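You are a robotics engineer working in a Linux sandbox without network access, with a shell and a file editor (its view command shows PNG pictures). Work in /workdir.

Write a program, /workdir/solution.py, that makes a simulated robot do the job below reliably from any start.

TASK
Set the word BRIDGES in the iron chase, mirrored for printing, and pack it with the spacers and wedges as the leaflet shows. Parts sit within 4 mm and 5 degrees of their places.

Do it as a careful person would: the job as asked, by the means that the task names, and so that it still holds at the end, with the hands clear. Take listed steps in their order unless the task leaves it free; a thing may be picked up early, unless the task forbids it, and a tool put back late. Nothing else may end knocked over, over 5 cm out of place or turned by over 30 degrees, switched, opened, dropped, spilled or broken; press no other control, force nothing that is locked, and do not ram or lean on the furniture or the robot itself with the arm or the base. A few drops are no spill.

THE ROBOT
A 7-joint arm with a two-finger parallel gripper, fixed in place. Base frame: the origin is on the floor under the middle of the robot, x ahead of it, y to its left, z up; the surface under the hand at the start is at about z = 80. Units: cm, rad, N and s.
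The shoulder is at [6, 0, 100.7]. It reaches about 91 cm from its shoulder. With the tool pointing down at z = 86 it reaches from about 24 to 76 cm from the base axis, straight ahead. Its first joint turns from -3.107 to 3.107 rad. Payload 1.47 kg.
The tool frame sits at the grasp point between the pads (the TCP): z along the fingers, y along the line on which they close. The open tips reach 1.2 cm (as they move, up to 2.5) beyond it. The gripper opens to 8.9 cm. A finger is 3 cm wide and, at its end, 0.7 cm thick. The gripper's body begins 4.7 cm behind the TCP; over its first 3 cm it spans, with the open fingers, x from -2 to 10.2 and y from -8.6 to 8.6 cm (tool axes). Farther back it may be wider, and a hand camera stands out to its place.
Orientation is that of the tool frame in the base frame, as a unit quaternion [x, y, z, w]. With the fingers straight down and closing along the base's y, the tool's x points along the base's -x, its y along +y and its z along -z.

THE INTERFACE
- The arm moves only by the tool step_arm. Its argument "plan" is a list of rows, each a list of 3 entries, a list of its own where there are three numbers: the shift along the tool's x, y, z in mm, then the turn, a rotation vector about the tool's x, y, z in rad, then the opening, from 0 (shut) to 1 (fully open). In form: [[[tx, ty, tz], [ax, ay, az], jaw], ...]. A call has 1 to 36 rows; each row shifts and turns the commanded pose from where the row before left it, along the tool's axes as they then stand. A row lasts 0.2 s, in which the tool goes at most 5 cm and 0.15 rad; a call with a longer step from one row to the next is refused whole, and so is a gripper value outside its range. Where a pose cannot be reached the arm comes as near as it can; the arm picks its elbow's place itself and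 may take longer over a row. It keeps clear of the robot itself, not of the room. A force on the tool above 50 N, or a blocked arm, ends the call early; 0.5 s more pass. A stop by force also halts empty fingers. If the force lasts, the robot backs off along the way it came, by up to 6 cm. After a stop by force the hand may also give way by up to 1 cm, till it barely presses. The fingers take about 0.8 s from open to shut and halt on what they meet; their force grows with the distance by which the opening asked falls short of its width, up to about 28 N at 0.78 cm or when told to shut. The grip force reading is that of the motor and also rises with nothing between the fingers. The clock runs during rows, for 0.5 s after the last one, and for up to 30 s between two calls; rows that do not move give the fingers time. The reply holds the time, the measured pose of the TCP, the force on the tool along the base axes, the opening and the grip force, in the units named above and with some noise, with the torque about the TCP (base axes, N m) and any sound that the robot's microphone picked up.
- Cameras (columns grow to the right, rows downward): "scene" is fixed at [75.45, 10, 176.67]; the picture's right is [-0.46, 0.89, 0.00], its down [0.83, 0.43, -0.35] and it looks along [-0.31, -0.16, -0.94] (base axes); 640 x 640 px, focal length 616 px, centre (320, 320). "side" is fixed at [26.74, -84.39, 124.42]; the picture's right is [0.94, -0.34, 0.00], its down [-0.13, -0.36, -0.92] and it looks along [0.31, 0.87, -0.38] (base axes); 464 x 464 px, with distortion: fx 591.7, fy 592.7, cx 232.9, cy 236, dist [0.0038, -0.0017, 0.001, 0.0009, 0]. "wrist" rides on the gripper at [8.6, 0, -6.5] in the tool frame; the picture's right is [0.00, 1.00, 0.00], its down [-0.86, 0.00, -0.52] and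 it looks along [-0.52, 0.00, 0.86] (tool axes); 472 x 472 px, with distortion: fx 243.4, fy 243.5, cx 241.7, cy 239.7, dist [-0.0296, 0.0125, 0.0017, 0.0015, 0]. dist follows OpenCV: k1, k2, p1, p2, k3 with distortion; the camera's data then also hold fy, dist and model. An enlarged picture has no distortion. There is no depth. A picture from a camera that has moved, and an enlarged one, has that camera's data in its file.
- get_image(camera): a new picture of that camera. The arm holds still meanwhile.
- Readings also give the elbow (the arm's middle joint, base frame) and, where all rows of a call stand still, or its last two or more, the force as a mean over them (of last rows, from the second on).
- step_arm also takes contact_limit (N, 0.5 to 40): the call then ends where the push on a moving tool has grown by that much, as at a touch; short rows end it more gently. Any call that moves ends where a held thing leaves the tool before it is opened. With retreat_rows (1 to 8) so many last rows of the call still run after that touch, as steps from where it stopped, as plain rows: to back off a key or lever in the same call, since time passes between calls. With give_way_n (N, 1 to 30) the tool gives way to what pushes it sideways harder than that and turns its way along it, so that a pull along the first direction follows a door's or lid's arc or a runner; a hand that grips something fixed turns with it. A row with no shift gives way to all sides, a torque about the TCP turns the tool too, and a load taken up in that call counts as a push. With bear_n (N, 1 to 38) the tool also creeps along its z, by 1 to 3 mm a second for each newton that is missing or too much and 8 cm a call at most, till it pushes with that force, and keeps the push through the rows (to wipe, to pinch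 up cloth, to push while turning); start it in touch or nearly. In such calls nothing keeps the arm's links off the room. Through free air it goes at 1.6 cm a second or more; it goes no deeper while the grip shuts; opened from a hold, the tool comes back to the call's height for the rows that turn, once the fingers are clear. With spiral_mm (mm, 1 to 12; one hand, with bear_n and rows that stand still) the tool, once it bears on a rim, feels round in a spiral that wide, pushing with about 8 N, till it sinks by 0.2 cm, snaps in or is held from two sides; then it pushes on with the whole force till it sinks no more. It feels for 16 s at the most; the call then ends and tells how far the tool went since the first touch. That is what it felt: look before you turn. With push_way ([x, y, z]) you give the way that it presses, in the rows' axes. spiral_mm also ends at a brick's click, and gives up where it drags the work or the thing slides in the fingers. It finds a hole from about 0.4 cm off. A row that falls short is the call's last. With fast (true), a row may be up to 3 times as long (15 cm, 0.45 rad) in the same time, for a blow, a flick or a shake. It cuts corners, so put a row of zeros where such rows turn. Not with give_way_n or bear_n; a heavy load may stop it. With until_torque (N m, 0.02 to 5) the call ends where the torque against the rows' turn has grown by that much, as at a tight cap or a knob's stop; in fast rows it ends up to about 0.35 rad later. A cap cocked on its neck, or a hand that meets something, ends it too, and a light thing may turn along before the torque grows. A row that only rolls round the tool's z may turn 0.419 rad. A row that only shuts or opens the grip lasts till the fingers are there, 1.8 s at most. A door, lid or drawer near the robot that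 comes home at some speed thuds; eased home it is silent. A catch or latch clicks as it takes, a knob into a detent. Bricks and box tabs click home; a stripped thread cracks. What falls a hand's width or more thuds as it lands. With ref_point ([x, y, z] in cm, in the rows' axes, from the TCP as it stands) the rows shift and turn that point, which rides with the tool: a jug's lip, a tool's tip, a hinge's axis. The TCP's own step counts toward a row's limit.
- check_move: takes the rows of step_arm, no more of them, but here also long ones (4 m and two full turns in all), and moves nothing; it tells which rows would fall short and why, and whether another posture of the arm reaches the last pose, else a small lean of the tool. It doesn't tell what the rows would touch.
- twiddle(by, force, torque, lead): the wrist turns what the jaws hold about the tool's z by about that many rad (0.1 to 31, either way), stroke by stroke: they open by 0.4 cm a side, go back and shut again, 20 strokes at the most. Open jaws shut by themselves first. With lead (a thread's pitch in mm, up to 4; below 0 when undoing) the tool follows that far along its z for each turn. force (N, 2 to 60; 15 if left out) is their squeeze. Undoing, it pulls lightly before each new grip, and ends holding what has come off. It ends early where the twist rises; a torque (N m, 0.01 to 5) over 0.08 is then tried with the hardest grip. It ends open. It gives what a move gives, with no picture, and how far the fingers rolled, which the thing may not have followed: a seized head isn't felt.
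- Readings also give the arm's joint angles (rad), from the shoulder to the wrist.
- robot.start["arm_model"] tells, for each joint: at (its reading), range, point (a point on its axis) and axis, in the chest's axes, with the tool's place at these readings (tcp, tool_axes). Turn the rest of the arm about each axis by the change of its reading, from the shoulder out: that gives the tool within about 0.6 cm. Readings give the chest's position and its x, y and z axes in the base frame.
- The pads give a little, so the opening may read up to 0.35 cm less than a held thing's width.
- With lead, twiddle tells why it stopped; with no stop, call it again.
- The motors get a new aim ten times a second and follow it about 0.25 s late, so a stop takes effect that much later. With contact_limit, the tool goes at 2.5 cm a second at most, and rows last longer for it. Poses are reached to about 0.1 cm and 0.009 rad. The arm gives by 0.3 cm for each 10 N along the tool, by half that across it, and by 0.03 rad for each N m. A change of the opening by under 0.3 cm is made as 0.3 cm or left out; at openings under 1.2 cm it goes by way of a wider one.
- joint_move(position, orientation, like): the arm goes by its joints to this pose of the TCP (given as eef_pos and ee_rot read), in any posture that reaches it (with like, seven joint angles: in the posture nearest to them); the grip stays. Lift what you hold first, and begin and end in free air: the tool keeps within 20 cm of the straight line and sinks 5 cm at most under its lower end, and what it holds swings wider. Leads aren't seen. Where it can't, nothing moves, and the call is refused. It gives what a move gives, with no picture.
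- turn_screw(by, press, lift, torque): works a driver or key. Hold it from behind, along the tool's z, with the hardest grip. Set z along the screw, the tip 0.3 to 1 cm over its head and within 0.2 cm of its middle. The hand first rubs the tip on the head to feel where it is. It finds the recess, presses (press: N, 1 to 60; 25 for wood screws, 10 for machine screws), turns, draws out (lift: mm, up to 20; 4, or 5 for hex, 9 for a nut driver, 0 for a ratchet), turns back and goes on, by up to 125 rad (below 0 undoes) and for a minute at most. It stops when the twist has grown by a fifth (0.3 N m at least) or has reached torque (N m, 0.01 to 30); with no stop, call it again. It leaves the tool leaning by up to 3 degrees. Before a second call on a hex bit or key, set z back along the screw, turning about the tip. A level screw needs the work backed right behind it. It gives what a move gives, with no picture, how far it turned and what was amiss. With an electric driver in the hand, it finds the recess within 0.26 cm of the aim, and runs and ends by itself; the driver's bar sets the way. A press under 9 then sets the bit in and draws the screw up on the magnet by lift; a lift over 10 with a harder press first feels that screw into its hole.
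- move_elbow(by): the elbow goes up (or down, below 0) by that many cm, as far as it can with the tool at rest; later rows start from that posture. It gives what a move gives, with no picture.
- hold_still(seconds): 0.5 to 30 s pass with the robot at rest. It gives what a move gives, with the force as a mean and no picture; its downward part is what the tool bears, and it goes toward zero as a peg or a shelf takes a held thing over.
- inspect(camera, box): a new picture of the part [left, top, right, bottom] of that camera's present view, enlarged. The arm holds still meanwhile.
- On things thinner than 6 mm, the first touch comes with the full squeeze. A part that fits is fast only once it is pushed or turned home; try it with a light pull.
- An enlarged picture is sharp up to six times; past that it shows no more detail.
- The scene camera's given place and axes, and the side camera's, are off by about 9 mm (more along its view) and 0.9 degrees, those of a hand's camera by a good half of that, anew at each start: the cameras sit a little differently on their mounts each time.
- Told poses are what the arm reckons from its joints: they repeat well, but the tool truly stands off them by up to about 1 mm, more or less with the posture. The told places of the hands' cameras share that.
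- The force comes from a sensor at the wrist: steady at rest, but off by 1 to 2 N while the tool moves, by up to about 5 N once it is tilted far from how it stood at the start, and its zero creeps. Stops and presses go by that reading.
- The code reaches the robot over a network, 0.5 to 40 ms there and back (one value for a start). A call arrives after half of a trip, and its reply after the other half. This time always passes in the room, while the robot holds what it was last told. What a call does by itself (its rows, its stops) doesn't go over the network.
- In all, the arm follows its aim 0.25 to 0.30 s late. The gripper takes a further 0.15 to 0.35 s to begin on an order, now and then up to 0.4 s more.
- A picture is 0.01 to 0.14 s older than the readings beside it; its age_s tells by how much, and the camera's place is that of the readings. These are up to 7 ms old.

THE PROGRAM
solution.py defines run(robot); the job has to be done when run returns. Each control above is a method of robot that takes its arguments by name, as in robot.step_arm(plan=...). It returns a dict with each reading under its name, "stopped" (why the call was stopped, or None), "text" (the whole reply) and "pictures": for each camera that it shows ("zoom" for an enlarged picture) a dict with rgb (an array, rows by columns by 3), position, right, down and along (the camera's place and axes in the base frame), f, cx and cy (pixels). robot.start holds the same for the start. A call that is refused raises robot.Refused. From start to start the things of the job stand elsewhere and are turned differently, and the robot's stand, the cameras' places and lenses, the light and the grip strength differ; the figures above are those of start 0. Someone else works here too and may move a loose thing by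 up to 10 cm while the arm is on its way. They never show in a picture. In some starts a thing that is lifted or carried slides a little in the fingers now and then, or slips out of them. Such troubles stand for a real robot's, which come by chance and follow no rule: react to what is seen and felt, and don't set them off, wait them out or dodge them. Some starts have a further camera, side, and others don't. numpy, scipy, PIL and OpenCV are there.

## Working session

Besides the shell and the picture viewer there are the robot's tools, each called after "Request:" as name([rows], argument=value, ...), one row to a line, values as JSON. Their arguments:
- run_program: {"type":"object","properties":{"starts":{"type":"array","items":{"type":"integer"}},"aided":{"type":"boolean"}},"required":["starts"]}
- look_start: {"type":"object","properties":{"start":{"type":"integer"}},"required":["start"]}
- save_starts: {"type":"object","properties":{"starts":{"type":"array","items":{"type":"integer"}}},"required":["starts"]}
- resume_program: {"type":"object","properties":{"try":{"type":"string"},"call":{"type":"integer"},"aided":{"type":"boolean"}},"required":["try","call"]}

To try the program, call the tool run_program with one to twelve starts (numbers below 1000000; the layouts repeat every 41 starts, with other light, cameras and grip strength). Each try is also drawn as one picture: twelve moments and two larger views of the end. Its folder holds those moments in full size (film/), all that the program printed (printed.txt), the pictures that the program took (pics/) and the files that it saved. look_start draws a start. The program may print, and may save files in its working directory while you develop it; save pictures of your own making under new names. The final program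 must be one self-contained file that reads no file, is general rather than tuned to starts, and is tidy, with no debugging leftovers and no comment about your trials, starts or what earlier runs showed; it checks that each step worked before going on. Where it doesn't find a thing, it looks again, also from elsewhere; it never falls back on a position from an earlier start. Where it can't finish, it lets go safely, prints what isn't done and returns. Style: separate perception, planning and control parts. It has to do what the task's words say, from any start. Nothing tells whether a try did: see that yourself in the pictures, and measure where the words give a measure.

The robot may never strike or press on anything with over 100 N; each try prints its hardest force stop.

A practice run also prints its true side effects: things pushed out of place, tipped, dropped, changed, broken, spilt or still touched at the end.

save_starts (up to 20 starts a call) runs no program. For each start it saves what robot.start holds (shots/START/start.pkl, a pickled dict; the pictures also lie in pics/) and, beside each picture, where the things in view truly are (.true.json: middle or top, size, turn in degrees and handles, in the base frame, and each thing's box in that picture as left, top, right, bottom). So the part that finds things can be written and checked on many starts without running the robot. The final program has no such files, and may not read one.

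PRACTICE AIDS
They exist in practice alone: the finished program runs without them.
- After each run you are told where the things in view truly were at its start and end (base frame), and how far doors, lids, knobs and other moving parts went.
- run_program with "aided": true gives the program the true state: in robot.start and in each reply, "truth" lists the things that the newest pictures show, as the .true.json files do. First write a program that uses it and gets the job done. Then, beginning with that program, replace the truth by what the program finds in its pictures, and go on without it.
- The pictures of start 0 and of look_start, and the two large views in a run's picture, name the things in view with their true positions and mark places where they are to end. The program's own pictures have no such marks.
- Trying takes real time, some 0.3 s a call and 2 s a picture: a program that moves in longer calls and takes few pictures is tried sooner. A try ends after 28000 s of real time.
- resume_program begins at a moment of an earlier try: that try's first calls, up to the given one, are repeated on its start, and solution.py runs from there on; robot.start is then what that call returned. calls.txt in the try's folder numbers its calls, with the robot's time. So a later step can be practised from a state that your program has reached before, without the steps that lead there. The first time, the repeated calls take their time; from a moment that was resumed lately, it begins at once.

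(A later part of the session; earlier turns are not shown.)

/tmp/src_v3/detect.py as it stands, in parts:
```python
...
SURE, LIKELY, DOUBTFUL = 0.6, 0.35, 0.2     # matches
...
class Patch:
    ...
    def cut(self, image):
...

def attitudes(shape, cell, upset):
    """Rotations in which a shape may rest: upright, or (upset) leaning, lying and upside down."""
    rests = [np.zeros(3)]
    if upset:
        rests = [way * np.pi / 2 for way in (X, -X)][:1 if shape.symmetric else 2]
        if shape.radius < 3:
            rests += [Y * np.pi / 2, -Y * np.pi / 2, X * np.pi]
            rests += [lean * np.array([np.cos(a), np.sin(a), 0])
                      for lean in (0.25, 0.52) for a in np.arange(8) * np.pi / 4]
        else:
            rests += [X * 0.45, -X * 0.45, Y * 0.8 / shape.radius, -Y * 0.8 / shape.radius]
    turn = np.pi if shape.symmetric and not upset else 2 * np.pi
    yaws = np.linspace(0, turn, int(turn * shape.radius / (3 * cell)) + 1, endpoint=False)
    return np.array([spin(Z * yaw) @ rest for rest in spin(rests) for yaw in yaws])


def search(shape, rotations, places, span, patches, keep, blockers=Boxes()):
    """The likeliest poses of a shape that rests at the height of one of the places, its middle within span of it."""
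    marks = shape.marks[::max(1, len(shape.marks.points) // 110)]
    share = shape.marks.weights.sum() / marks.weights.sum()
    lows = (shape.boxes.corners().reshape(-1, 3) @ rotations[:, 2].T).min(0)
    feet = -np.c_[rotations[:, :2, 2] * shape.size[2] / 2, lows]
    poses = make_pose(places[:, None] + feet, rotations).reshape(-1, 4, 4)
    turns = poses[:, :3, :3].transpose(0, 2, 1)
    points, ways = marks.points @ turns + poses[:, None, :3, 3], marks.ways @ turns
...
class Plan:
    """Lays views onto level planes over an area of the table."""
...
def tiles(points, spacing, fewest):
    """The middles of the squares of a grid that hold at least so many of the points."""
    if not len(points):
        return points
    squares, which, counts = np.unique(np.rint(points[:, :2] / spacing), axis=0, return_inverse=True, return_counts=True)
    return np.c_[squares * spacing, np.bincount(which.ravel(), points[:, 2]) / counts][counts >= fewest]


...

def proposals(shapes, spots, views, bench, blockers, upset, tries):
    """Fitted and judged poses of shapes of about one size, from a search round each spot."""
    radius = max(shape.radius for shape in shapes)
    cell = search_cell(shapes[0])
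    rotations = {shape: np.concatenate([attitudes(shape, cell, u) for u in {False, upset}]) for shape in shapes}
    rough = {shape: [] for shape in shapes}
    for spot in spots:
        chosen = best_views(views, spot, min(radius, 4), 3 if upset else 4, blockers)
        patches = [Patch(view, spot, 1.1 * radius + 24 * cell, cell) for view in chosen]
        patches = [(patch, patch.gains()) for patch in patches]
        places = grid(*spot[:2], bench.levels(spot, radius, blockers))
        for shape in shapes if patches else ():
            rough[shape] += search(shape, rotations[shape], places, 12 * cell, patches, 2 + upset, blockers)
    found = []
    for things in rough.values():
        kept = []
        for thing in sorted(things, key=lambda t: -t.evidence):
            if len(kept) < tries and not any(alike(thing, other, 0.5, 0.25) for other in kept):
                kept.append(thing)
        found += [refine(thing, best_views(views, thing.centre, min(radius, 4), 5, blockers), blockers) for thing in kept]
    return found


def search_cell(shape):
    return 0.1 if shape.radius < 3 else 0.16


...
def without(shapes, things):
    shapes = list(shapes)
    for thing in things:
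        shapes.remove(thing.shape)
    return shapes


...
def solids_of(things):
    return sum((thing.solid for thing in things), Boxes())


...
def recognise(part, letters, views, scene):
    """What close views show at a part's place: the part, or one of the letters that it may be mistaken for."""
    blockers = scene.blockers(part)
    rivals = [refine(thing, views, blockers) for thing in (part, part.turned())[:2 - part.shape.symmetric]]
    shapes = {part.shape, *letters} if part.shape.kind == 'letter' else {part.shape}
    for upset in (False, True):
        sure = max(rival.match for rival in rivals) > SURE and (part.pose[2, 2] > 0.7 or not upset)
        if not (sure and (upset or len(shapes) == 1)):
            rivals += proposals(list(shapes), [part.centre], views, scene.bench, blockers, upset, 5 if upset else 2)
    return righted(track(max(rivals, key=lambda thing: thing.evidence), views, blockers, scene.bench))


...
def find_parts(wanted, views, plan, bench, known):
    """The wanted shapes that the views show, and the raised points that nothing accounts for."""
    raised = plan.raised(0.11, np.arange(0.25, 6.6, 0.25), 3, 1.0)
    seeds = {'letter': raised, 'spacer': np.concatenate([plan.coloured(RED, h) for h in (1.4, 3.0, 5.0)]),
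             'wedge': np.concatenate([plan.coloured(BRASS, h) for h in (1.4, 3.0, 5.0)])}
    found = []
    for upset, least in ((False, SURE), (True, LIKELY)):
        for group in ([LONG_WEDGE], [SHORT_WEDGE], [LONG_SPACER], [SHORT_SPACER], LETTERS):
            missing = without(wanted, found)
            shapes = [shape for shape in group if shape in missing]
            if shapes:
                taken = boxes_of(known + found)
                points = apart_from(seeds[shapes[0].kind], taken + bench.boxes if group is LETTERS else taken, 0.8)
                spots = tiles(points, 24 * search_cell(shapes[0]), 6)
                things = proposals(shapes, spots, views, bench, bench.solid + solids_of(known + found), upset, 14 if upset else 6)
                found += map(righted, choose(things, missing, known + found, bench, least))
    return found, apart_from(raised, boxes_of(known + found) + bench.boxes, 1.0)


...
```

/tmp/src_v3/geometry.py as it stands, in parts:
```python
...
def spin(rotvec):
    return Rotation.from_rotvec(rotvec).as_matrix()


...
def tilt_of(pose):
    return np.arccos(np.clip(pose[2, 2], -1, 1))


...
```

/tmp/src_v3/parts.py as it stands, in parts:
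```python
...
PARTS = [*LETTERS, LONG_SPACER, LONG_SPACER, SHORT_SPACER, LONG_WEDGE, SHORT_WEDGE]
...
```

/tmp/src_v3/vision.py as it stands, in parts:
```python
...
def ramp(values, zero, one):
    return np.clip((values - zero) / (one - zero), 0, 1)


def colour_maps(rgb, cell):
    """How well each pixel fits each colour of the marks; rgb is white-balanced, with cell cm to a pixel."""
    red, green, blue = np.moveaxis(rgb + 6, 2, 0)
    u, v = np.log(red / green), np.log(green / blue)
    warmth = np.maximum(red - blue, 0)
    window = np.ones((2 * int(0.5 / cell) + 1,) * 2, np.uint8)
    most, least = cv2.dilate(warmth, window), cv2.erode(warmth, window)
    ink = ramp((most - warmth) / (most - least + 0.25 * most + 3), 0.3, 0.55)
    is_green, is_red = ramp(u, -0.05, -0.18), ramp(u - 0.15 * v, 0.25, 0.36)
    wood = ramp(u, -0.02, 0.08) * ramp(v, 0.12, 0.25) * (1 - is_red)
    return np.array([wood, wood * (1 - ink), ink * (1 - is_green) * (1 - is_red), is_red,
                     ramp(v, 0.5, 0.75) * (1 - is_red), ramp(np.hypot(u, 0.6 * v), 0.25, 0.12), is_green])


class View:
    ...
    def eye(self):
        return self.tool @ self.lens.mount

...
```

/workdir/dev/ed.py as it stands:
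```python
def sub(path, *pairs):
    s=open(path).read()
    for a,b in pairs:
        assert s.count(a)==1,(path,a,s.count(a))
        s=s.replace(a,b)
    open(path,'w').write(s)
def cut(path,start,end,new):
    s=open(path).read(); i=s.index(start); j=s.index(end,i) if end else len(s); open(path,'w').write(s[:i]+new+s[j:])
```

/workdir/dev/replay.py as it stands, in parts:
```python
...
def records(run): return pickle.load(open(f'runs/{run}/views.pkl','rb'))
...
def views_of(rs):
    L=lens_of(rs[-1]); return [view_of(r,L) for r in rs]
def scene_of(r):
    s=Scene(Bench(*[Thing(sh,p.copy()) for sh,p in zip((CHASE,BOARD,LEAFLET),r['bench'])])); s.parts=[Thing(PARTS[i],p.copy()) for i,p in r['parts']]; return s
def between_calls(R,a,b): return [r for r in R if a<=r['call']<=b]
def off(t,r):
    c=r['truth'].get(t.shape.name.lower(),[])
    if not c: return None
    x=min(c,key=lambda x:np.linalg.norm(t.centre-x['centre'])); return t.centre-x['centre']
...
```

```bash
cd /workdir && python3 - <<'E'
import sys; sys.path.insert(0,'dev')
from ed import *
sub('src/vision.py',('''ink * (1 - is_green) * (1 - is_red), is_red,
''','''ink * (1 - is_green) * (1 - is_red), is_red * ramp(u, 1.35, 1.1),
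'''))
cut('src/detect.py','def attitudes(','def search(','''def rests_of(shape, disorder):
    """Tilts in which a shape may rest: upright (disorder 0), lying or leaning a little (1), or anyhow (2)."""
    small = shape.radius < 3
    if disorder == 0:
        return spin([0 * Z])
    if disorder == 1:
        rests = [way * np.pi / 2 for way in (X, -X)][:1 if shape.symmetric else 2]
        if small:
            rests += [Y * np.pi / 2, -Y * np.pi / 2, X * np.pi]
            rests += [spin(Z * k * np.pi / 4) @ X * lean for lean in (0.25, 0.52) for k in range(8)]
        else:
            rests += [X * 0.45, -X * 0.45, Y * 0.8 / shape.radius, -Y * 0.8 / shape.radius]
        return spin(rests)
    pitches = np.arange(0 if shape.symmetric else -4, 5) * (0.34 if small else 0.8 / shape.radius)
    full = np.pi if shape.kind == 'spacer' else 2 * np.pi
    return np.array([spin(Y * pitch) @ spin(X * roll) for pitch in pitches
                     for roll in np.linspace(0, full, int(full * np.cos(pitch) / 0.35) + 1, endpoint=False)])


def attitudes(shape, cell, disorder):
    """The rests of a shape up to a disorder, each turned all the way round."""
    rotations = []
    for level in range(disorder + 1):
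        turn = np.pi if shape.symmetric and not level else 2 * np.pi
        yaws = np.linspace(0, turn, int(turn * shape.radius / (3 * cell)) + 1, endpoint=False)
        rotations.append((spin(np.outer(yaws, Z))[:, None] @ rests_of(shape, level)).reshape(-1, 3, 3))
    return np.concatenate(rotations)


''')
sub('src/detect.py',
('def proposals(shapes, spots, views, bench, blockers, upset, tries):','def proposals(shapes, spots, views, bench, blockers, disorder, tries):'),
('{shape: np.concatenate([attitudes(shape, cell, u) for u in {False, upset}]) for shape in shapes}','{shape: attitudes(shape, cell, disorder) for shape in shapes}'),
('3 if upset else 4, blockers)','3 if disorder else 4, blockers)'),
('patches, 2 + upset, blockers)','patches, 2 + disorder, blockers)'),
('''    for upset in (False, True):
        sure = max(rival.match for rival in rivals) > SURE and (part.pose[2, 2] > 0.7 or not upset)
        if not (sure and (upset or len(shapes) == 1)):
            rivals += proposals(list(shapes), [part.centre], views, scene.bench, blockers, upset, 5 if upset else 2)
''','''    for disorder in (0, 1):
        sure = max(rival.match for rival in rivals) > SURE
        if not (sure and (part.pose[2, 2] > 0.7 if disorder else len(shapes) == 1)):
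            rivals += proposals(list(shapes), [part.centre], views, scene.bench, blockers, disorder, 2 + 3 * disorder)
'''),
('for upset, least in ((False, SURE), (True, LIKELY)):','for disorder, least in enumerate((SURE, 0.52, LIKELY)):'),
('''                spots = tiles(points, 24 * search_cell(shapes[0]), 6)
                things = proposals(shapes, spots, views, bench, bench.solid + solids_of(known + found), upset, 14 if upset else 6)
''','''                spots = tiles(points, 24 * search_cell(shapes[0]), 6)
                blockers = bench.solid + solids_of(known + found)
                things = proposals(shapes, spots, views, bench, blockers, disorder, 14 if disorder else 6)
'''))
E
cat > dev/u11.py <<'E'
from replay import *
import detect
def surv(run,a,b,half,dist,drop=None):
    R=records(run); rs=[r for r in between_calls(R,a,b) if r['radius']!=np.inf]; V=views_of(rs); s=scene_of(rs[-1])
    mid=np.mean([v.eye[:3,3]+v.eye[:3,2]*dist for v in V],0)
    plan=Plan(V,mid,np.array(half)+.3*dist,s.bench.table,s.bench.leaflet.solid)
    known=[p for p in s.parts if p.shape.name!=drop]
    t=time.time(); f,l=find_parts(without(PARTS,known),V,plan,s.bench,known)
    print(run,a,f'{time.time()-t:.0f}s missing',[x.name for x in without(PARTS,known+f)],[(x.shape.name,round(x.match,2),round(np.degrees(tilt_of(x.pose))),off(x,rs[-1])) for x in f if x.match<.62 or tilt_of(x.pose)>.2])
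if __name__=='__main__':
    surv('018_start7',525,552,(8,8),27); surv('018_start7',559,603,(14,40),38)
    for s in (3,9,10,14): surv(f'018_start{s}',38,101,(14,40),38)
    surv('017_start8',38,101,(14,40),38)
E
python3 dev/u11.py;  c=$(grep 'CHAOS drop short' runs/018_start12/trace.txt | awk '{print $1}'); dev/ctx.sh 018_start12 $c 1230 150 | grep -v -E 'chase True|FORME|False|joint_move| > |letter|spacer|long wedge|examine|check_forme' | head -70
```

```text
018_start7 525 41s missing [] [('short spacer', np.float64(0.74), 52, array([ 0.03, -0.05, -0.05]))]
018_start7 559 48s missing [] [('short spacer', np.float64(0.72), 52, array([ 0.06, -0.04, -0.03]))]
018_start3 38 20s missing [] []
018_start9 38 41s missing [] [('short spacer', np.float64(0.76), 88, array([-0.03,  0.05,  0.03])), ('letter D', np.float64(0.67), 21, array([0.01, 0.04, 0.07]))]
018_start10 38 37s missing [] [('short wedge', np.float64(0.58), 3, array([ 0.04, -0.07, -0.07])), ('letter S', np.float64(0.56), 88, array([-0.  , -0.12,  0.07]))]
018_start14 38 29s missing [] [('letter D', np.float64(0.68), 35, array([-0.05, -0.03,  0.11]))]
017_start8 38 34s missing [] [('short wedge', np.float64(0.59), 0, array([-0.04,  0.04, -0.17])), ('letter S', np.float64(0.64), 89, array([ 0.01, -0.06,  0.  ]))]
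 637 842 CHAOS drop short wedge [57.53 -4.85 90.25 -1.57 -0. -0.2 ]
 640 846 SETBACK the short wedge slipped out
 640 846 recover
 641 847 survey
 665 868 advance short wedge
 665 868 survey
 710 908 advance short wedge
 710 908 survey
 758 950 advance short wedge
 758 950 survey
 803 992 advance short wedge
 803 992 survey
 851 1033 short wedge [ 64.81 -12.98 83.5 ] yaw -90 tilt 179 m0.49/4 true-off [ 7.41 -7.38 -1.1 ] yaw -180.0 tilt 49
 851 1033 advance short wedge short wedge
 857 1046 SETBACK the short wedge is not where it was
 857 1046 recover
 858 1048 survey
 882 1069 advance short wedge
 882 1069 survey
 930 1110 advance short wedge
 930 1110 survey
 975 1150 advance short wedge
 975 1150 survey
1023 1192 advance short wedge
1023 1192 survey
1071 1234 advance short wedge
1071 1234 survey
1116 1273 advance short wedge
1116 1273 survey
1164 1314 short wedge [57.5 -5.66 84.41] yaw 3 tilt 44 m0.39/4 true-off [ 0.1 -0.06 -0.19] yaw -180.0 tilt 49
1164 1314 advance short wedge short wedge
1170 1327 short wedge [57.5 -5.57 84.64] yaw 1 tilt 48 m0.65/9 true-off [0.1 0.03 0.04] yaw -180.0 tilt 49 2 views
1170 1327 pick short wedge
1170 1327 set_aside short wedge short wedge
1170 1327 pick short wedge
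1170 1327 pick short wedge
1178 1340 gap 1.2 open 2.4 stance [57.01 -7.28 90.87 0.38 0.37 0.18] q [-0.4 0.4 0.1 1.7 0.3 1.3 -0.7]
1178 1340 put_down
1179 1340 held [-0. -0. -0.01] [-0. -0. 0.] short wedge [57.48 -5.59 87.66] yaw 1 tilt 48 m0.52/3 true-off [0.08 0.01 0.06] yaw 180.0 tilt 49
1186 1354 advance short wedge short wedge
1192 1360 short wedge [47.19 -4. 83.45] yaw -91 tilt 0 m0.71/10 true-off [-0.01 0. 0.05] yaw 90.0 tilt 0 2 views
1192 1360 pick short wedge
1200 1374 gap 2.6 open 3.8 stance [47.2 -3.99 89.58 -0.01 0. -0. ] q [-1.7 0.9 1.8 2.3 -0.9 1.3 0.6]
1200 1374 set_in short wedge
1203 1378 held [-0. -0. -0.01] [-0. -0. 0.] short wedge [58.2 -4.92 87.19] yaw 0 tilt 11 m0.63/6 true-off [-0. -0.02 -0.01] yaw 0.0 tilt 11
1213 1398 snug short wedge short wedge
```

```bash
cd /workdir; ls; wc -l src/*.py; ls runs | tail -20; cat build.py
```

```text
build.py
dev
pics
runs
shots
solution.py
src
start0
    84 src/arm.py
   373 src/control.py
   513 src/detect.py
   160 src/geometry.py
    46 src/hand.py
    12 src/head.py
   110 src/job.py
   231 src/parts.py
   418 src/planning.py
   185 src/vision.py
  2132 total
015_start3
015_start4
015_start5
015_start8
015_start9
016_start5
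017_start1
017_start3
017_start5
017_start6
017_start8
017_start9
018_start10
018_start11
018_start12
018_start14
018_start15
018_start3
018_start7
018_start9
"""usage: build.py module... (files in src/ or paths) -> solution.py"""
import sys,re,os
mods='head geometry hand parts vision detect planning arm control job'.split()+[f'dev/{m}.py' for m in sys.argv[1:]]
out=[]
for m in mods:
    s=open(m if os.path.exists(m) and m.endswith('.py') else f'src/{m}.py').read()
    s=re.sub(r'^from \w+ import \*\n','',s,flags=re.M)
    out.append(s.strip('\n'))
open('solution.py','w').write('\n\n\n'.join(out)+'\n')
import py_compile; py_compile.compile('solution.py',cfile='/tmp/x.pyc',doraise=True); print(len(open('solution.py').readlines()),'lines')
import dis,builtins,types,tempfile
os.chdir(tempfile.mkdtemp()); code=compile('\n\n\n'.join(out),'solution.py','exec'); G={'__name__':'solution'}; sys.modules['solution']=types.ModuleType('solution'); exec(code,G)
def names(c):
    yield from (i.argval for i in dis.get_instructions(c) if i.opname=='LOAD_GLOBAL')
    for k in c.co_consts:
        if isinstance(k,types.CodeType): yield from names(k)
print('undefined:',{n for n in names(code) if n not in G and not hasattr(builtins,n)})
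```

```bash
cd /workdir; cp -r src /tmp/src_v4; cat src/head.py src/geometry.py src/hand.py src/parts.py
```

```text
"""Sets the word BRIDGES in the chase and packs it with the spacers and wedges.

The parts of this file: geometry, models of the things, perception, planning, control, the job.
Lengths are in cm and angles in rad.  A pose is a 4 x 4 matrix in the robot's base frame.
"""
import itertools
from dataclasses import dataclass, field, replace

import cv2
import numpy as np
from scipy import ndimage
from scipy.spatial.transform import Rotation
from head import *
# ======================================================================================
# Geometry
# ======================================================================================

X, Y, Z = np.eye(3)


def unit(v):
    v = np.asarray(v, float)
    return v / (np.linalg.norm(v, axis=-1, keepdims=True) + 1e-12)


def wrap(angle):
    return (angle + np.pi) % (2 * np.pi) - np.pi


def spin(rotvec):
    return Rotation.from_rotvec(rotvec).as_matrix()


def rotvec_of(matrix):
    return Rotation.from_matrix(matrix).as_rotvec()


def swing(a, b):
    """The smallest rotation that turns the unit vector a into b."""
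    axis = np.cross(a, b)
    return spin(unit(axis) * np.arctan2(np.linalg.norm(axis), a @ b))


def make_pose(position=(0, 0, 0), rotation=np.eye(3)):
    position, rotation = np.asarray(position, float), np.asarray(rotation, float)
    pose = np.zeros(np.broadcast_shapes(position.shape[:-1], rotation.shape[:-2]) + (4, 4))
    pose[..., :3, :3], pose[..., :3, 3], pose[..., 3, 3] = rotation, position, 1
    return pose


def inverse(pose):
    return np.linalg.inv(pose)


def carry(pose, points):
    """Points given in the frame of a pose, in the frame that the pose is given in."""
    return np.asarray(points, float) @ pose[:3, :3].T + pose[:3, 3]


def shifted(pose, shift):
    return make_pose(pose[:3, 3] + shift, pose[:3, :3])


def turned_about(pose, point, rotvec):
    rotation = spin(rotvec)
    return make_pose(point - rotation @ point, rotation) @ pose


def yaw_of(pose):
    return np.arctan2(pose[1, 0], pose[0, 0])


def tilt_of(pose):
    return np.arccos(np.clip(pose[2, 2], -1, 1))


def pointing(heading, lean=(0, 0)):
    """Tool axes: fingers down, camera side towards the heading, then leaning by a level rotation vector."""
    c, s = np.cos(heading), np.sin(heading)
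    return spin([*lean, 0]) @ np.array([[c, s, 0], [s, -c, 0], [0, 0, -1]])


def stance_of(tool, near=None):
    """A tool pose as (x, y, z, heading, lean x, lean y), its heading within half a turn of near."""
    lean = swing(-Z, tool[:3, 2])
    side = lean.T @ tool[:3, 0]
    near = np.arctan2(tool[1, 3], tool[0, 3]) if near is None else near
    return np.r_[tool[:3, 3], near + wrap(np.arctan2(side[1], side[0]) - near), rotvec_of(lean)[:2]]


def pose_of(stance):
    return make_pose(stance[:3], pointing(stance[3], stance[4:]))


def between(a, b, step, turn):
    """Evenly spaced stances after a, up to b."""
    count = int(np.ceil(max(np.linalg.norm((b - a)[:3]) / step,
                            (abs(b[3] - a[3]) + np.linalg.norm((b - a)[4:])) / turn, 1)))
    return [a + (b - a) * (i + 1) / count for i in range(count)]


class Boxes:
    """A set of oriented boxes."""

    def __init__(self, centres=(), axes=(), halves=()):
        self.centres, self.axes = np.reshape(centres, (-1, 3)), np.reshape(axes, (-1, 3, 3))
        self.halves = np.reshape(halves, (-1, 3))

    @classmethod
    def spanning(cls, *spans):
        """Axis-parallel boxes, each given as (x0, x1, y0, y1, z0, z1)."""
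        spans = np.reshape(spans, (-1, 3, 2))
        return cls(spans.mean(2), np.tile(np.eye(3), (len(spans), 1, 1)), np.ptp(spans, axis=2) / 2)

    def __len__(self):
        return len(self.centres)

    def __add__(self, other):
        return Boxes(np.r_[self.centres, other.centres], np.r_[self.axes, other.axes], np.r_[self.halves, other.halves])

    def __getitem__(self, which):
        return Boxes(self.centres[which], self.axes[which], self.halves[which])

    def grown(self, margin):
        return Boxes(self.centres, self.axes, self.halves + margin)

    def placed(self, poses):
        """The set at one pose, or a copy of it at each of several poses."""
        poses = np.reshape(poses, (-1, 1, 4, 4))
        centres = (poses[..., :3, :3] @ self.centres[..., None])[..., 0] + poses[..., :3, 3]
        return Boxes(centres, poses[..., :3, :3] @ self.axes, np.tile(self.halves, (len(poses), 1)))

    def corners(self):
        signs = np.array(list(itertools.product((-1, 1), repeat=3)))
        return self.centres[:, None] + (signs * self.halves[:, None]) @ self.axes.transpose(0, 2, 1)

    def tops(self):
        return self.centres[:, 2] + (np.abs(self.axes[:, 2]) * self.halves).sum(1)

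    def lowest(self):
        return (2 * self.centres[:, 2] - self.tops()).min()

    def distances(self, points):
        """Distance of each point (rows) from each box (columns), below zero inside."""
        out = np.abs(np.einsum('pbi,bij->pbj', points[:, None] - self.centres, self.axes)) - self.halves
        return np.linalg.norm(np.maximum(out, 0), axis=2) + np.minimum(out.max(2), 0)

    def gaps(self, other, most):
        """For each box, its clearance from the other set (separating axes), counted up to most."""
        result = np.full(len(self), float(most))
        i, j = np.nonzero(other.distances(self.centres) - np.linalg.norm(self.halves, axis=1)[:, None] < most)
        a, b = self.axes[i].transpose(0, 2, 1), other.axes[j].transpose(0, 2, 1)
        normals = np.concatenate([a, b, unit(np.cross(a[:, :, None], b[:, None]).reshape(-1, 9, 3) + 1e-7)], 1)
        apart = (np.abs(normals @ (self.centres[i] - other.centres[j])[..., None])
                 - np.abs(normals @ self.axes[i]) @ self.halves[i][..., None]
                 - np.abs(normals @ other.axes[j]) @ other.halves[j][..., None])
        np.minimum.at(result, i, apart.max(axis=(1, 2), initial=-np.inf))
        return result

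    def clearances(self, poses, other, most):
        """The set's clearance from the other set at each of several poses."""
        return self.placed(poses).gaps(other, most).reshape(-1, len(self)).min(1, initial=most)

    def hide(self, eye, points, slack=0.08):
        """Which points have a box between them and the eye."""
        rays = eye - points
        origin = np.einsum('pbi,bij->pbj', points[:, None] - self.centres, self.axes)
        way = np.einsum('pi,bij->pbj', unit(rays), self.axes) + 1e-9
        a, b = (-self.halves - origin) / way, (self.halves - origin) / way
        enter = np.maximum(np.minimum(a, b).max(2), 0)
        leave = np.minimum(np.maximum(a, b).min(2), np.linalg.norm(rays, axis=1)[:, None])
        return (leave - enter > slack).any(1)
from geometry import *
# ======================================================================================
# Models of the hand and the things
# ======================================================================================

WIDEST_GAP = 8.89
FINGER_HALF_WIDTH = 1.5


def tip_reach(gap):
    """How far the fingertips stand beyond the TCP; they swing on links 5.5 cm long."""
    return np.sqrt(5.5 ** 2 - (3.5465 - (WIDEST_GAP - gap) / 2) ** 2) - 3.0


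def finger_boxes(gap):
    tip, pad = tip_reach(gap), gap / 2
    steps = [(FINGER_HALF_WIDTH, 0.82, 0, 0.75), (FINGER_HALF_WIDTH, 1.45, 0.75, 3.2), (1.7, 2.6, 3.2, 4.8)]
    return Boxes.spanning(*[(-half, half, side * pad, side * (pad + thick), tip - start, tip - end)
                            for half, thick, start, end in steps for side in (-1, 1)])


def palm_boxes(gap):
    """The finger links and the gripper's body."""
    return Boxes.spanning((-1.9, 1.9, -gap / 2 - 4.2, gap / 2 + 4.2, -9.5, tip_reach(gap) - 4.8),
                          (-3.8, 3.8, -5.3, 5.3, -15, -5.7))


def wrist_boxes():
    """The connector, the camera, its bracket and the wrist."""
    return Boxes.spanning((-6.8, -3.8, -1.8, 1.8, -12.5, -7.8), (6.8, 10.3, -1.8, 1.8, -8.7, -4.7),
                          (3.8, 9.5, -1.8, 1.8, -13, -7), (-5, 5, -5, 5, -29, -15))


def hand_boxes(gap):
    return finger_boxes(gap) + palm_boxes(gap) + wrist_boxes()


def hold_at(tip, closing, fingers, gap):
    """The tool pose that has the middle of the fingertips at tip."""
    return make_pose(tip - fingers * tip_reach(gap), np.array([np.cross(closing, fingers), closing, fingers]).T)


def way_out(tools):
    """The steepest way up that keeps the pads in their planes."""
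    closing = tools[..., :3, 1]
    return unit(Z - closing * closing[..., 2:])
from hand import *
WOOD, BARE, INK, RED, BRASS, STEEL, GREEN = range(7)


@dataclass
class Marks:
    """Sample points on a thing.  An edge mark has a direction, a face mark a colour."""
    points: np.ndarray
    ways: np.ndarray
    normals: np.ndarray     # two for each mark; it shows where either is turned to the eye
    colours: np.ndarray     # -1 on edges
    weights: np.ndarray

    def __add__(self, other):
        return Marks(*[np.concatenate(pair) for pair in zip(vars(self).values(), vars(other).values())])

    def __getitem__(self, which):
        return Marks(*[column[which] for column in vars(self).values()])

    def placed(self, pose):
        turn = pose[:3, :3].T
        return Marks(carry(pose, self.points), self.ways @ turn, self.normals @ turn, self.colours, self.weights)


def joined(pieces):
    return sum(pieces[1:], pieces[0])


def edge_marks(a, b, normals, spacing=0.14, weight=1.0):
    """Marks along a straight edge, short of its corners."""
    a, b = np.array(a, float), np.array(b, float)
    length = np.linalg.norm(b - a)
    count = int(np.clip(length / spacing, 1, 44))
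    along = 0.5 + (1 - min(0.24 / length, 0.5)) * ((np.arange(count) + 0.5) / count - 0.5)
    return Marks(a + along[:, None] * (b - a), np.tile(unit(b - a), (count, 1)),
                 np.broadcast_to(np.array(normals, float), (count, 2, 3)), np.full(count, -1),
                 np.full(count, weight * np.sqrt(length / count * spacing)))


def face_marks(points, normal, colours, weight):
    count = len(points)
    return Marks(np.array(points, float), np.zeros((count, 3)), np.broadcast_to(np.array(normal, float), (count, 2, 3)),
                 np.broadcast_to(colours, count), np.full(count, weight / count))


def grid(xs, ys, zs):
    return np.array(list(itertools.product(np.atleast_1d(xs), np.atleast_1d(ys), np.atleast_1d(zs))), float)


def block_marks(span, colour, skip=()):
    """Edges and faces of an axis-parallel block, without the faces whose normals are in skip."""
    span = np.reshape(span, (3, 2)).astype(float)
    pieces = []
    for (i, j), (si, sj) in itertools.product(((0, 1), (0, 2), (1, 2)), itertools.product((0, 1), repeat=2)):
        ends = span.T.copy()
        ends[:, i], ends[:, j] = span[i, si], span[j, sj]
        pieces.append(edge_marks(*ends, [np.eye(3)[i] * (2 * si - 1), np.eye(3)[j] * (2 * sj - 1)]))
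    for i, side in itertools.product(range(3), (0, 1)):
        normal = np.eye(3)[i] * (2 * side - 1)
        if not any(normal @ other > 0.5 for other in skip):
            axes = [np.linspace(lo + 0.3, hi - 0.3, int(np.clip((hi - lo) / 0.6, 2, 14))) for lo, hi in span]
            axes[i] = span[i, side]
            pieces.append(face_marks(grid(*axes), normal, colour, 0.5 * np.delete(np.ptp(span, axis=1), i).sum()))
    return joined(pieces)


def border_marks(half_x, half_y, z, facing):
    """A level rectangle's edges; facing gives, from a side's outward normal, the normal that makes it show."""
    corners = [np.array([sx * half_x, sy * half_y, z]) for sx, sy in ((1, -1), (1, 1), (-1, 1), (-1, -1))]
    return joined([edge_marks(a, b, facing(unit(np.cross(b - a, Z))))
                   for a, b in zip(corners, corners[1:] + corners[:1])])


@dataclass(eq=False)
class Shape:
    """A rigid thing in its own frame: z up from the middle of its foot, x along it or across a letter."""
    name: str
    kind: str
    size: tuple
    boxes: Boxes        # what the hand has to keep clear of
    solid: Boxes        # what blocks the view
    marks: Marks
    handle: tuple = ()          # the span of the block that the fingers may pinch
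    symmetric: bool = True      # the same after half a turn about z

    @property
    def radius(self):
        return np.hypot(*self.size[:2]) / 2

    def centre(self, pose):
        return carry(pose, Z * self.size[2] / 2)


# The mirrored glyphs as strokes with rounded corners, and the widths of their blocks.
GLYPHS = {
    'B': (2.6, [[(.87, -1.8), (.87, 1.8)], [(1.14, 1.53), (-.77, 1.53), (-.77, .09), (1.14, .09)],
                [(1.14, .09), (-.87, .09), (-.87, -1.53), (1.14, -1.53)]]),
    'R': (2.7, [[(.92, -1.8), (.92, 1.8)], [(1.19, 1.53), (-.82, 1.53), (-.82, -.09), (1.19, -.09)],
                [(.07, 0), (-.95, -1.66)]]),
    'I': (1.3, [[(0, -1.8), (0, 1.8)]]),
    'D': (2.8, [[(.97, -1.8), (.97, 1.8)], [(1.24, 1.53), (-.97, 1.53), (-.97, -1.53), (1.24, -1.53)]]),
    'G': (2.9, [[(-1.09, .92), (-.8, 1.53), (1.02, 1.53), (1.02, -1.53), (-1.02, -1.53), (-1.02, .11)],
                [(-1.29, -.15), (.16, -.15)]]),
    'E': (2.2, [[(.68, -1.8), (.68, 1.8)], [(.95, 1.53), (-.95, 1.53)], [(.95, .06), (-.68, .06)],
                [(.95, -1.53), (-.95, -1.53)]]),
    'S': (2.4, [[(-.84, .92), (-.55, 1.53), (.77, 1.53), (.77, 0), (-.77, 0), (-.77, -1.53), (.55, -1.53),
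                 (.84, -.92)]])}
LETTER_LENGTH, LETTER_HEIGHT, LETTER_SHOULDER = 4.0, 2.3, 2.0


def glyph_mask(strokes):
    """A glyph drawn at 100 pixels a cm about the middle of a 500 pixel square; rows go along y."""
    mask = np.zeros((500, 500), np.uint8)
    for stroke in map(np.array, strokes):
        line = [stroke[0]]
        for a, b, c in zip(stroke, stroke[1:], stroke[2:]):
            p, q = (b + (end - b) * min(0.5, 0.65 / np.linalg.norm(end - b)) for end in (a, c))
            line += [(1 - t) ** 2 * p + 2 * t * (1 - t) * b + t * t * q for t in np.linspace(0.01, 0.99, 9)]
        line = np.array(line + [stroke[-1]])
        ways = unit(np.diff(line, axis=0))
        across = unit(np.r_[ways[:1], ways[:-1] + ways[1:], ways[-1:]])[:, ::-1] * [0.265, -0.265]
        outline = np.r_[line + across, (line - across)[::-1]]
        cv2.fillPoly(mask, [np.round((outline * 100 + 250) * 16).astype(np.int32)], 1, shift=4)
    return mask


def letter_shape(letter):
    width, strokes = GLYPHS[letter]
    mask = glyph_mask(strokes)
    body = (-width / 2, width / 2, -LETTER_LENGTH / 2, LETTER_LENGTH / 2, 0, LETTER_SHOULDER)
    pieces = [block_marks(body, WOOD, skip=[Z])]
    for contour in cv2.findContours(mask, cv2.RETR_LIST, cv2.CHAIN_APPROX_NONE)[0]:
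        line = np.c_[(contour[:, 0] - 250) / 100, np.full(len(contour), LETTER_HEIGHT)]
        ahead, behind = unit(np.roll(line, -8, 0) - line), unit(line - np.roll(line, 8, 0))
        keep = np.flatnonzero((ahead * behind).sum(1) > 0.85)[::13]
        pieces.append(Marks(line[keep], unit(ahead + behind)[keep], np.tile(Z, (len(keep), 2, 1)),
                            np.full(len(keep), -1), np.full(len(keep), 0.14)))
    points = grid(np.arange(0.1 - width / 2, width / 2, 0.2), np.arange(-1.9, 2, 0.2), LETTER_HEIGHT)
    depth = ndimage.distance_transform_edt(mask) - ndimage.distance_transform_edt(1 - mask)
    depth = depth[tuple(np.round(points[:, 1::-1] * 100 + 250).astype(int).T)] / 100
    pieces += [face_marks(points[depth > 0.14], Z, INK, 8), face_marks(points[depth < -0.14], Z, BARE, 8)]
    return Shape(f'letter {letter}', 'letter', (width, LETTER_LENGTH, LETTER_HEIGHT),
                 Boxes.spanning(body, (0.15 - width / 2, width / 2 - 0.15, -1.8, 1.8, 1, LETTER_HEIGHT)),
                 Boxes.spanning(body), joined(pieces), body, symmetric=letter in 'IS')


def spacer_shape(name, length):
    body = (-length / 2, length / 2, -0.65, 0.65, 0, 1.6)
    boxes = Boxes.spanning(body)
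    return Shape(name, 'spacer', (length, 1.3, 1.6), boxes, boxes, block_marks(body, RED), body)


def wedge_shape(name, length):
    """A steel bar that narrows towards its foot, with a brass knob on a neck."""
    bar, foot = (-length / 2, length / 2, -0.75, 0.75, 0.9, 1.4), (-length / 2, length / 2, -0.57, 0.57, 0, 0.9)
    neck, knob = (-0.55, 0.55, -0.38, 0.38, 1.4, 2.25), (-1.3, 1.3, -0.6, 0.6, 2.25, 3.87)
    rounded_knob = (-1.24, 1.24, -0.54, 0.54, 2.31, 3.81)
    bar_marks, foot_marks = block_marks(bar, STEEL, skip=[X, -X, Y, -Y]), block_marks(foot, STEEL, skip=[X, -X, Y, -Y, Z])
    knob_marks = block_marks(rounded_knob, BRASS)
    knob_marks.weights *= np.where(knob_marks.colours < 0, 0.6, 2)
    marks = bar_marks[bar_marks.points[:, 2] > 1.35] + foot_marks[foot_marks.points[:, 2] < 0.05] + knob_marks
    return Shape(name, 'wedge', (length, 1.5, 3.87), Boxes.spanning(bar, foot, neck, knob),
                 Boxes.spanning(bar, foot, neck, rounded_knob), marks, knob)


CHASE_SIZE, CHASE_ROOM, CHASE_FLOOR = (22.4, 10.7, 1.3), (20.06, 8.28), 0.37


def chase_shape():
    (long, wide, high), (room_long, room_wide) = np.array(CHASE_SIZE) / [2, 2, 1], np.array(CHASE_ROOM) / 2
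    boxes = Boxes.spanning((-long, long, -wide, wide, 0, CHASE_FLOOR),
                           *[(-long, long, s * room_wide, s * wide, 0, high) for s in (-1, 1)],
                           *[(s * room_long, s * long, -wide, wide, 0, high) for s in (-1, 1)])
    marks = (border_marks(room_long + 0.03, room_wide + 0.03, high - 0.02, lambda out: out)
             + border_marks(room_long, room_wide, 0.44, lambda out: -out)
             + border_marks(long, wide, high - 0.07, lambda out: -out)
             + face_marks(grid(np.linspace(-9, 9, 10), [-3, 0, 3], CHASE_FLOOR), Z, STEEL, 15)
             + face_marks(grid([-12.5, 12.5], np.linspace(-5, 5, 6), 0), Z, GREEN, 15))
    return Shape('chase', 'chase', CHASE_SIZE, boxes, boxes, marks)


def board_shape():
    body = Boxes.spanning((-34, 34, -9.5, 9.5, 0, 1.5))
    cover = face_marks(grid([-32, -26, -20, -14, 14, 20, 26, 32], [-8, -3, 3, 8], 1.5), Z, GREEN, 60)
    return Shape('board', 'board', (68, 19, 1.5), body, body, border_marks(33.8, 9.3, 1.5, lambda out: Z) + cover)


def leaflet_shape():
    """A sheet that slopes back along y from the middle of its lower edge, and the stand behind it."""
    slope = make_pose(0.5 * Z, spin(X * np.radians(60)))
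    margins = face_marks(np.r_[grid([-20.5, 20.5], np.arange(-14, 15, 2), 0), grid(np.arange(-18, 19, 3), -14.5, 0)], Z, STEEL, 30)
    sheet = (border_marks(21, 15.05, 0, lambda out: Z) + margins).placed(slope @ make_pose(15.05 * Y))
    solid = Boxes.spanning((-21, 21, 0, 30.1, -0.6, 0)).placed(slope)
    stand = Boxes.spanning((-21.3, 21.3, -0.3, 30.4, -1, 0.1)).placed(slope) + Boxes.spanning(
        (-21.3, 21.3, -0.5, 19.6, 0, 1.2), (-21.3, 21.3, 7, 19.6, 0, 12), (-21.3, 21.3, 13, 19.6, 0, 22))
    return Shape('leaflet', 'leaflet', (42, 19.3, 26.5), stand, solid, sheet, symmetric=False)


LETTERS = [letter_shape(letter) for letter in 'BRIDGES']
LONG_SPACER, SHORT_SPACER = spacer_shape('long spacer', 19.9), spacer_shape('short spacer', 4.0)
LONG_WEDGE, SHORT_WEDGE = wedge_shape('long wedge', 14.0), wedge_shape('short wedge', 3.8)
PARTS = [*LETTERS, LONG_SPACER, LONG_SPACER, SHORT_SPACER, LONG_WEDGE, SHORT_WEDGE]
CHASE, BOARD, LEAFLET = chase_shape(), board_shape(), leaflet_shape()


@dataclass(eq=False)
class Thing:
    """A shape at a pose, with how well the pictures bore that out."""
    shape: Shape
    pose: np.ndarray
    match: float = 1.0
    evidence: float = 0.0

    def adopt(self, other):
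        vars(self).update(vars(other))

    def turned(self):
        """The thing after half a turn about its own z."""
        return Thing(self.shape, self.pose @ make_pose(rotation=spin(Z * np.pi)))

    @property
    def centre(self):
        return self.shape.centre(self.pose)

    @property
    def boxes(self):
        return self.shape.boxes.placed(self.pose)

    @property
    def solid(self):
        return self.shape.solid.placed(self.pose)
```

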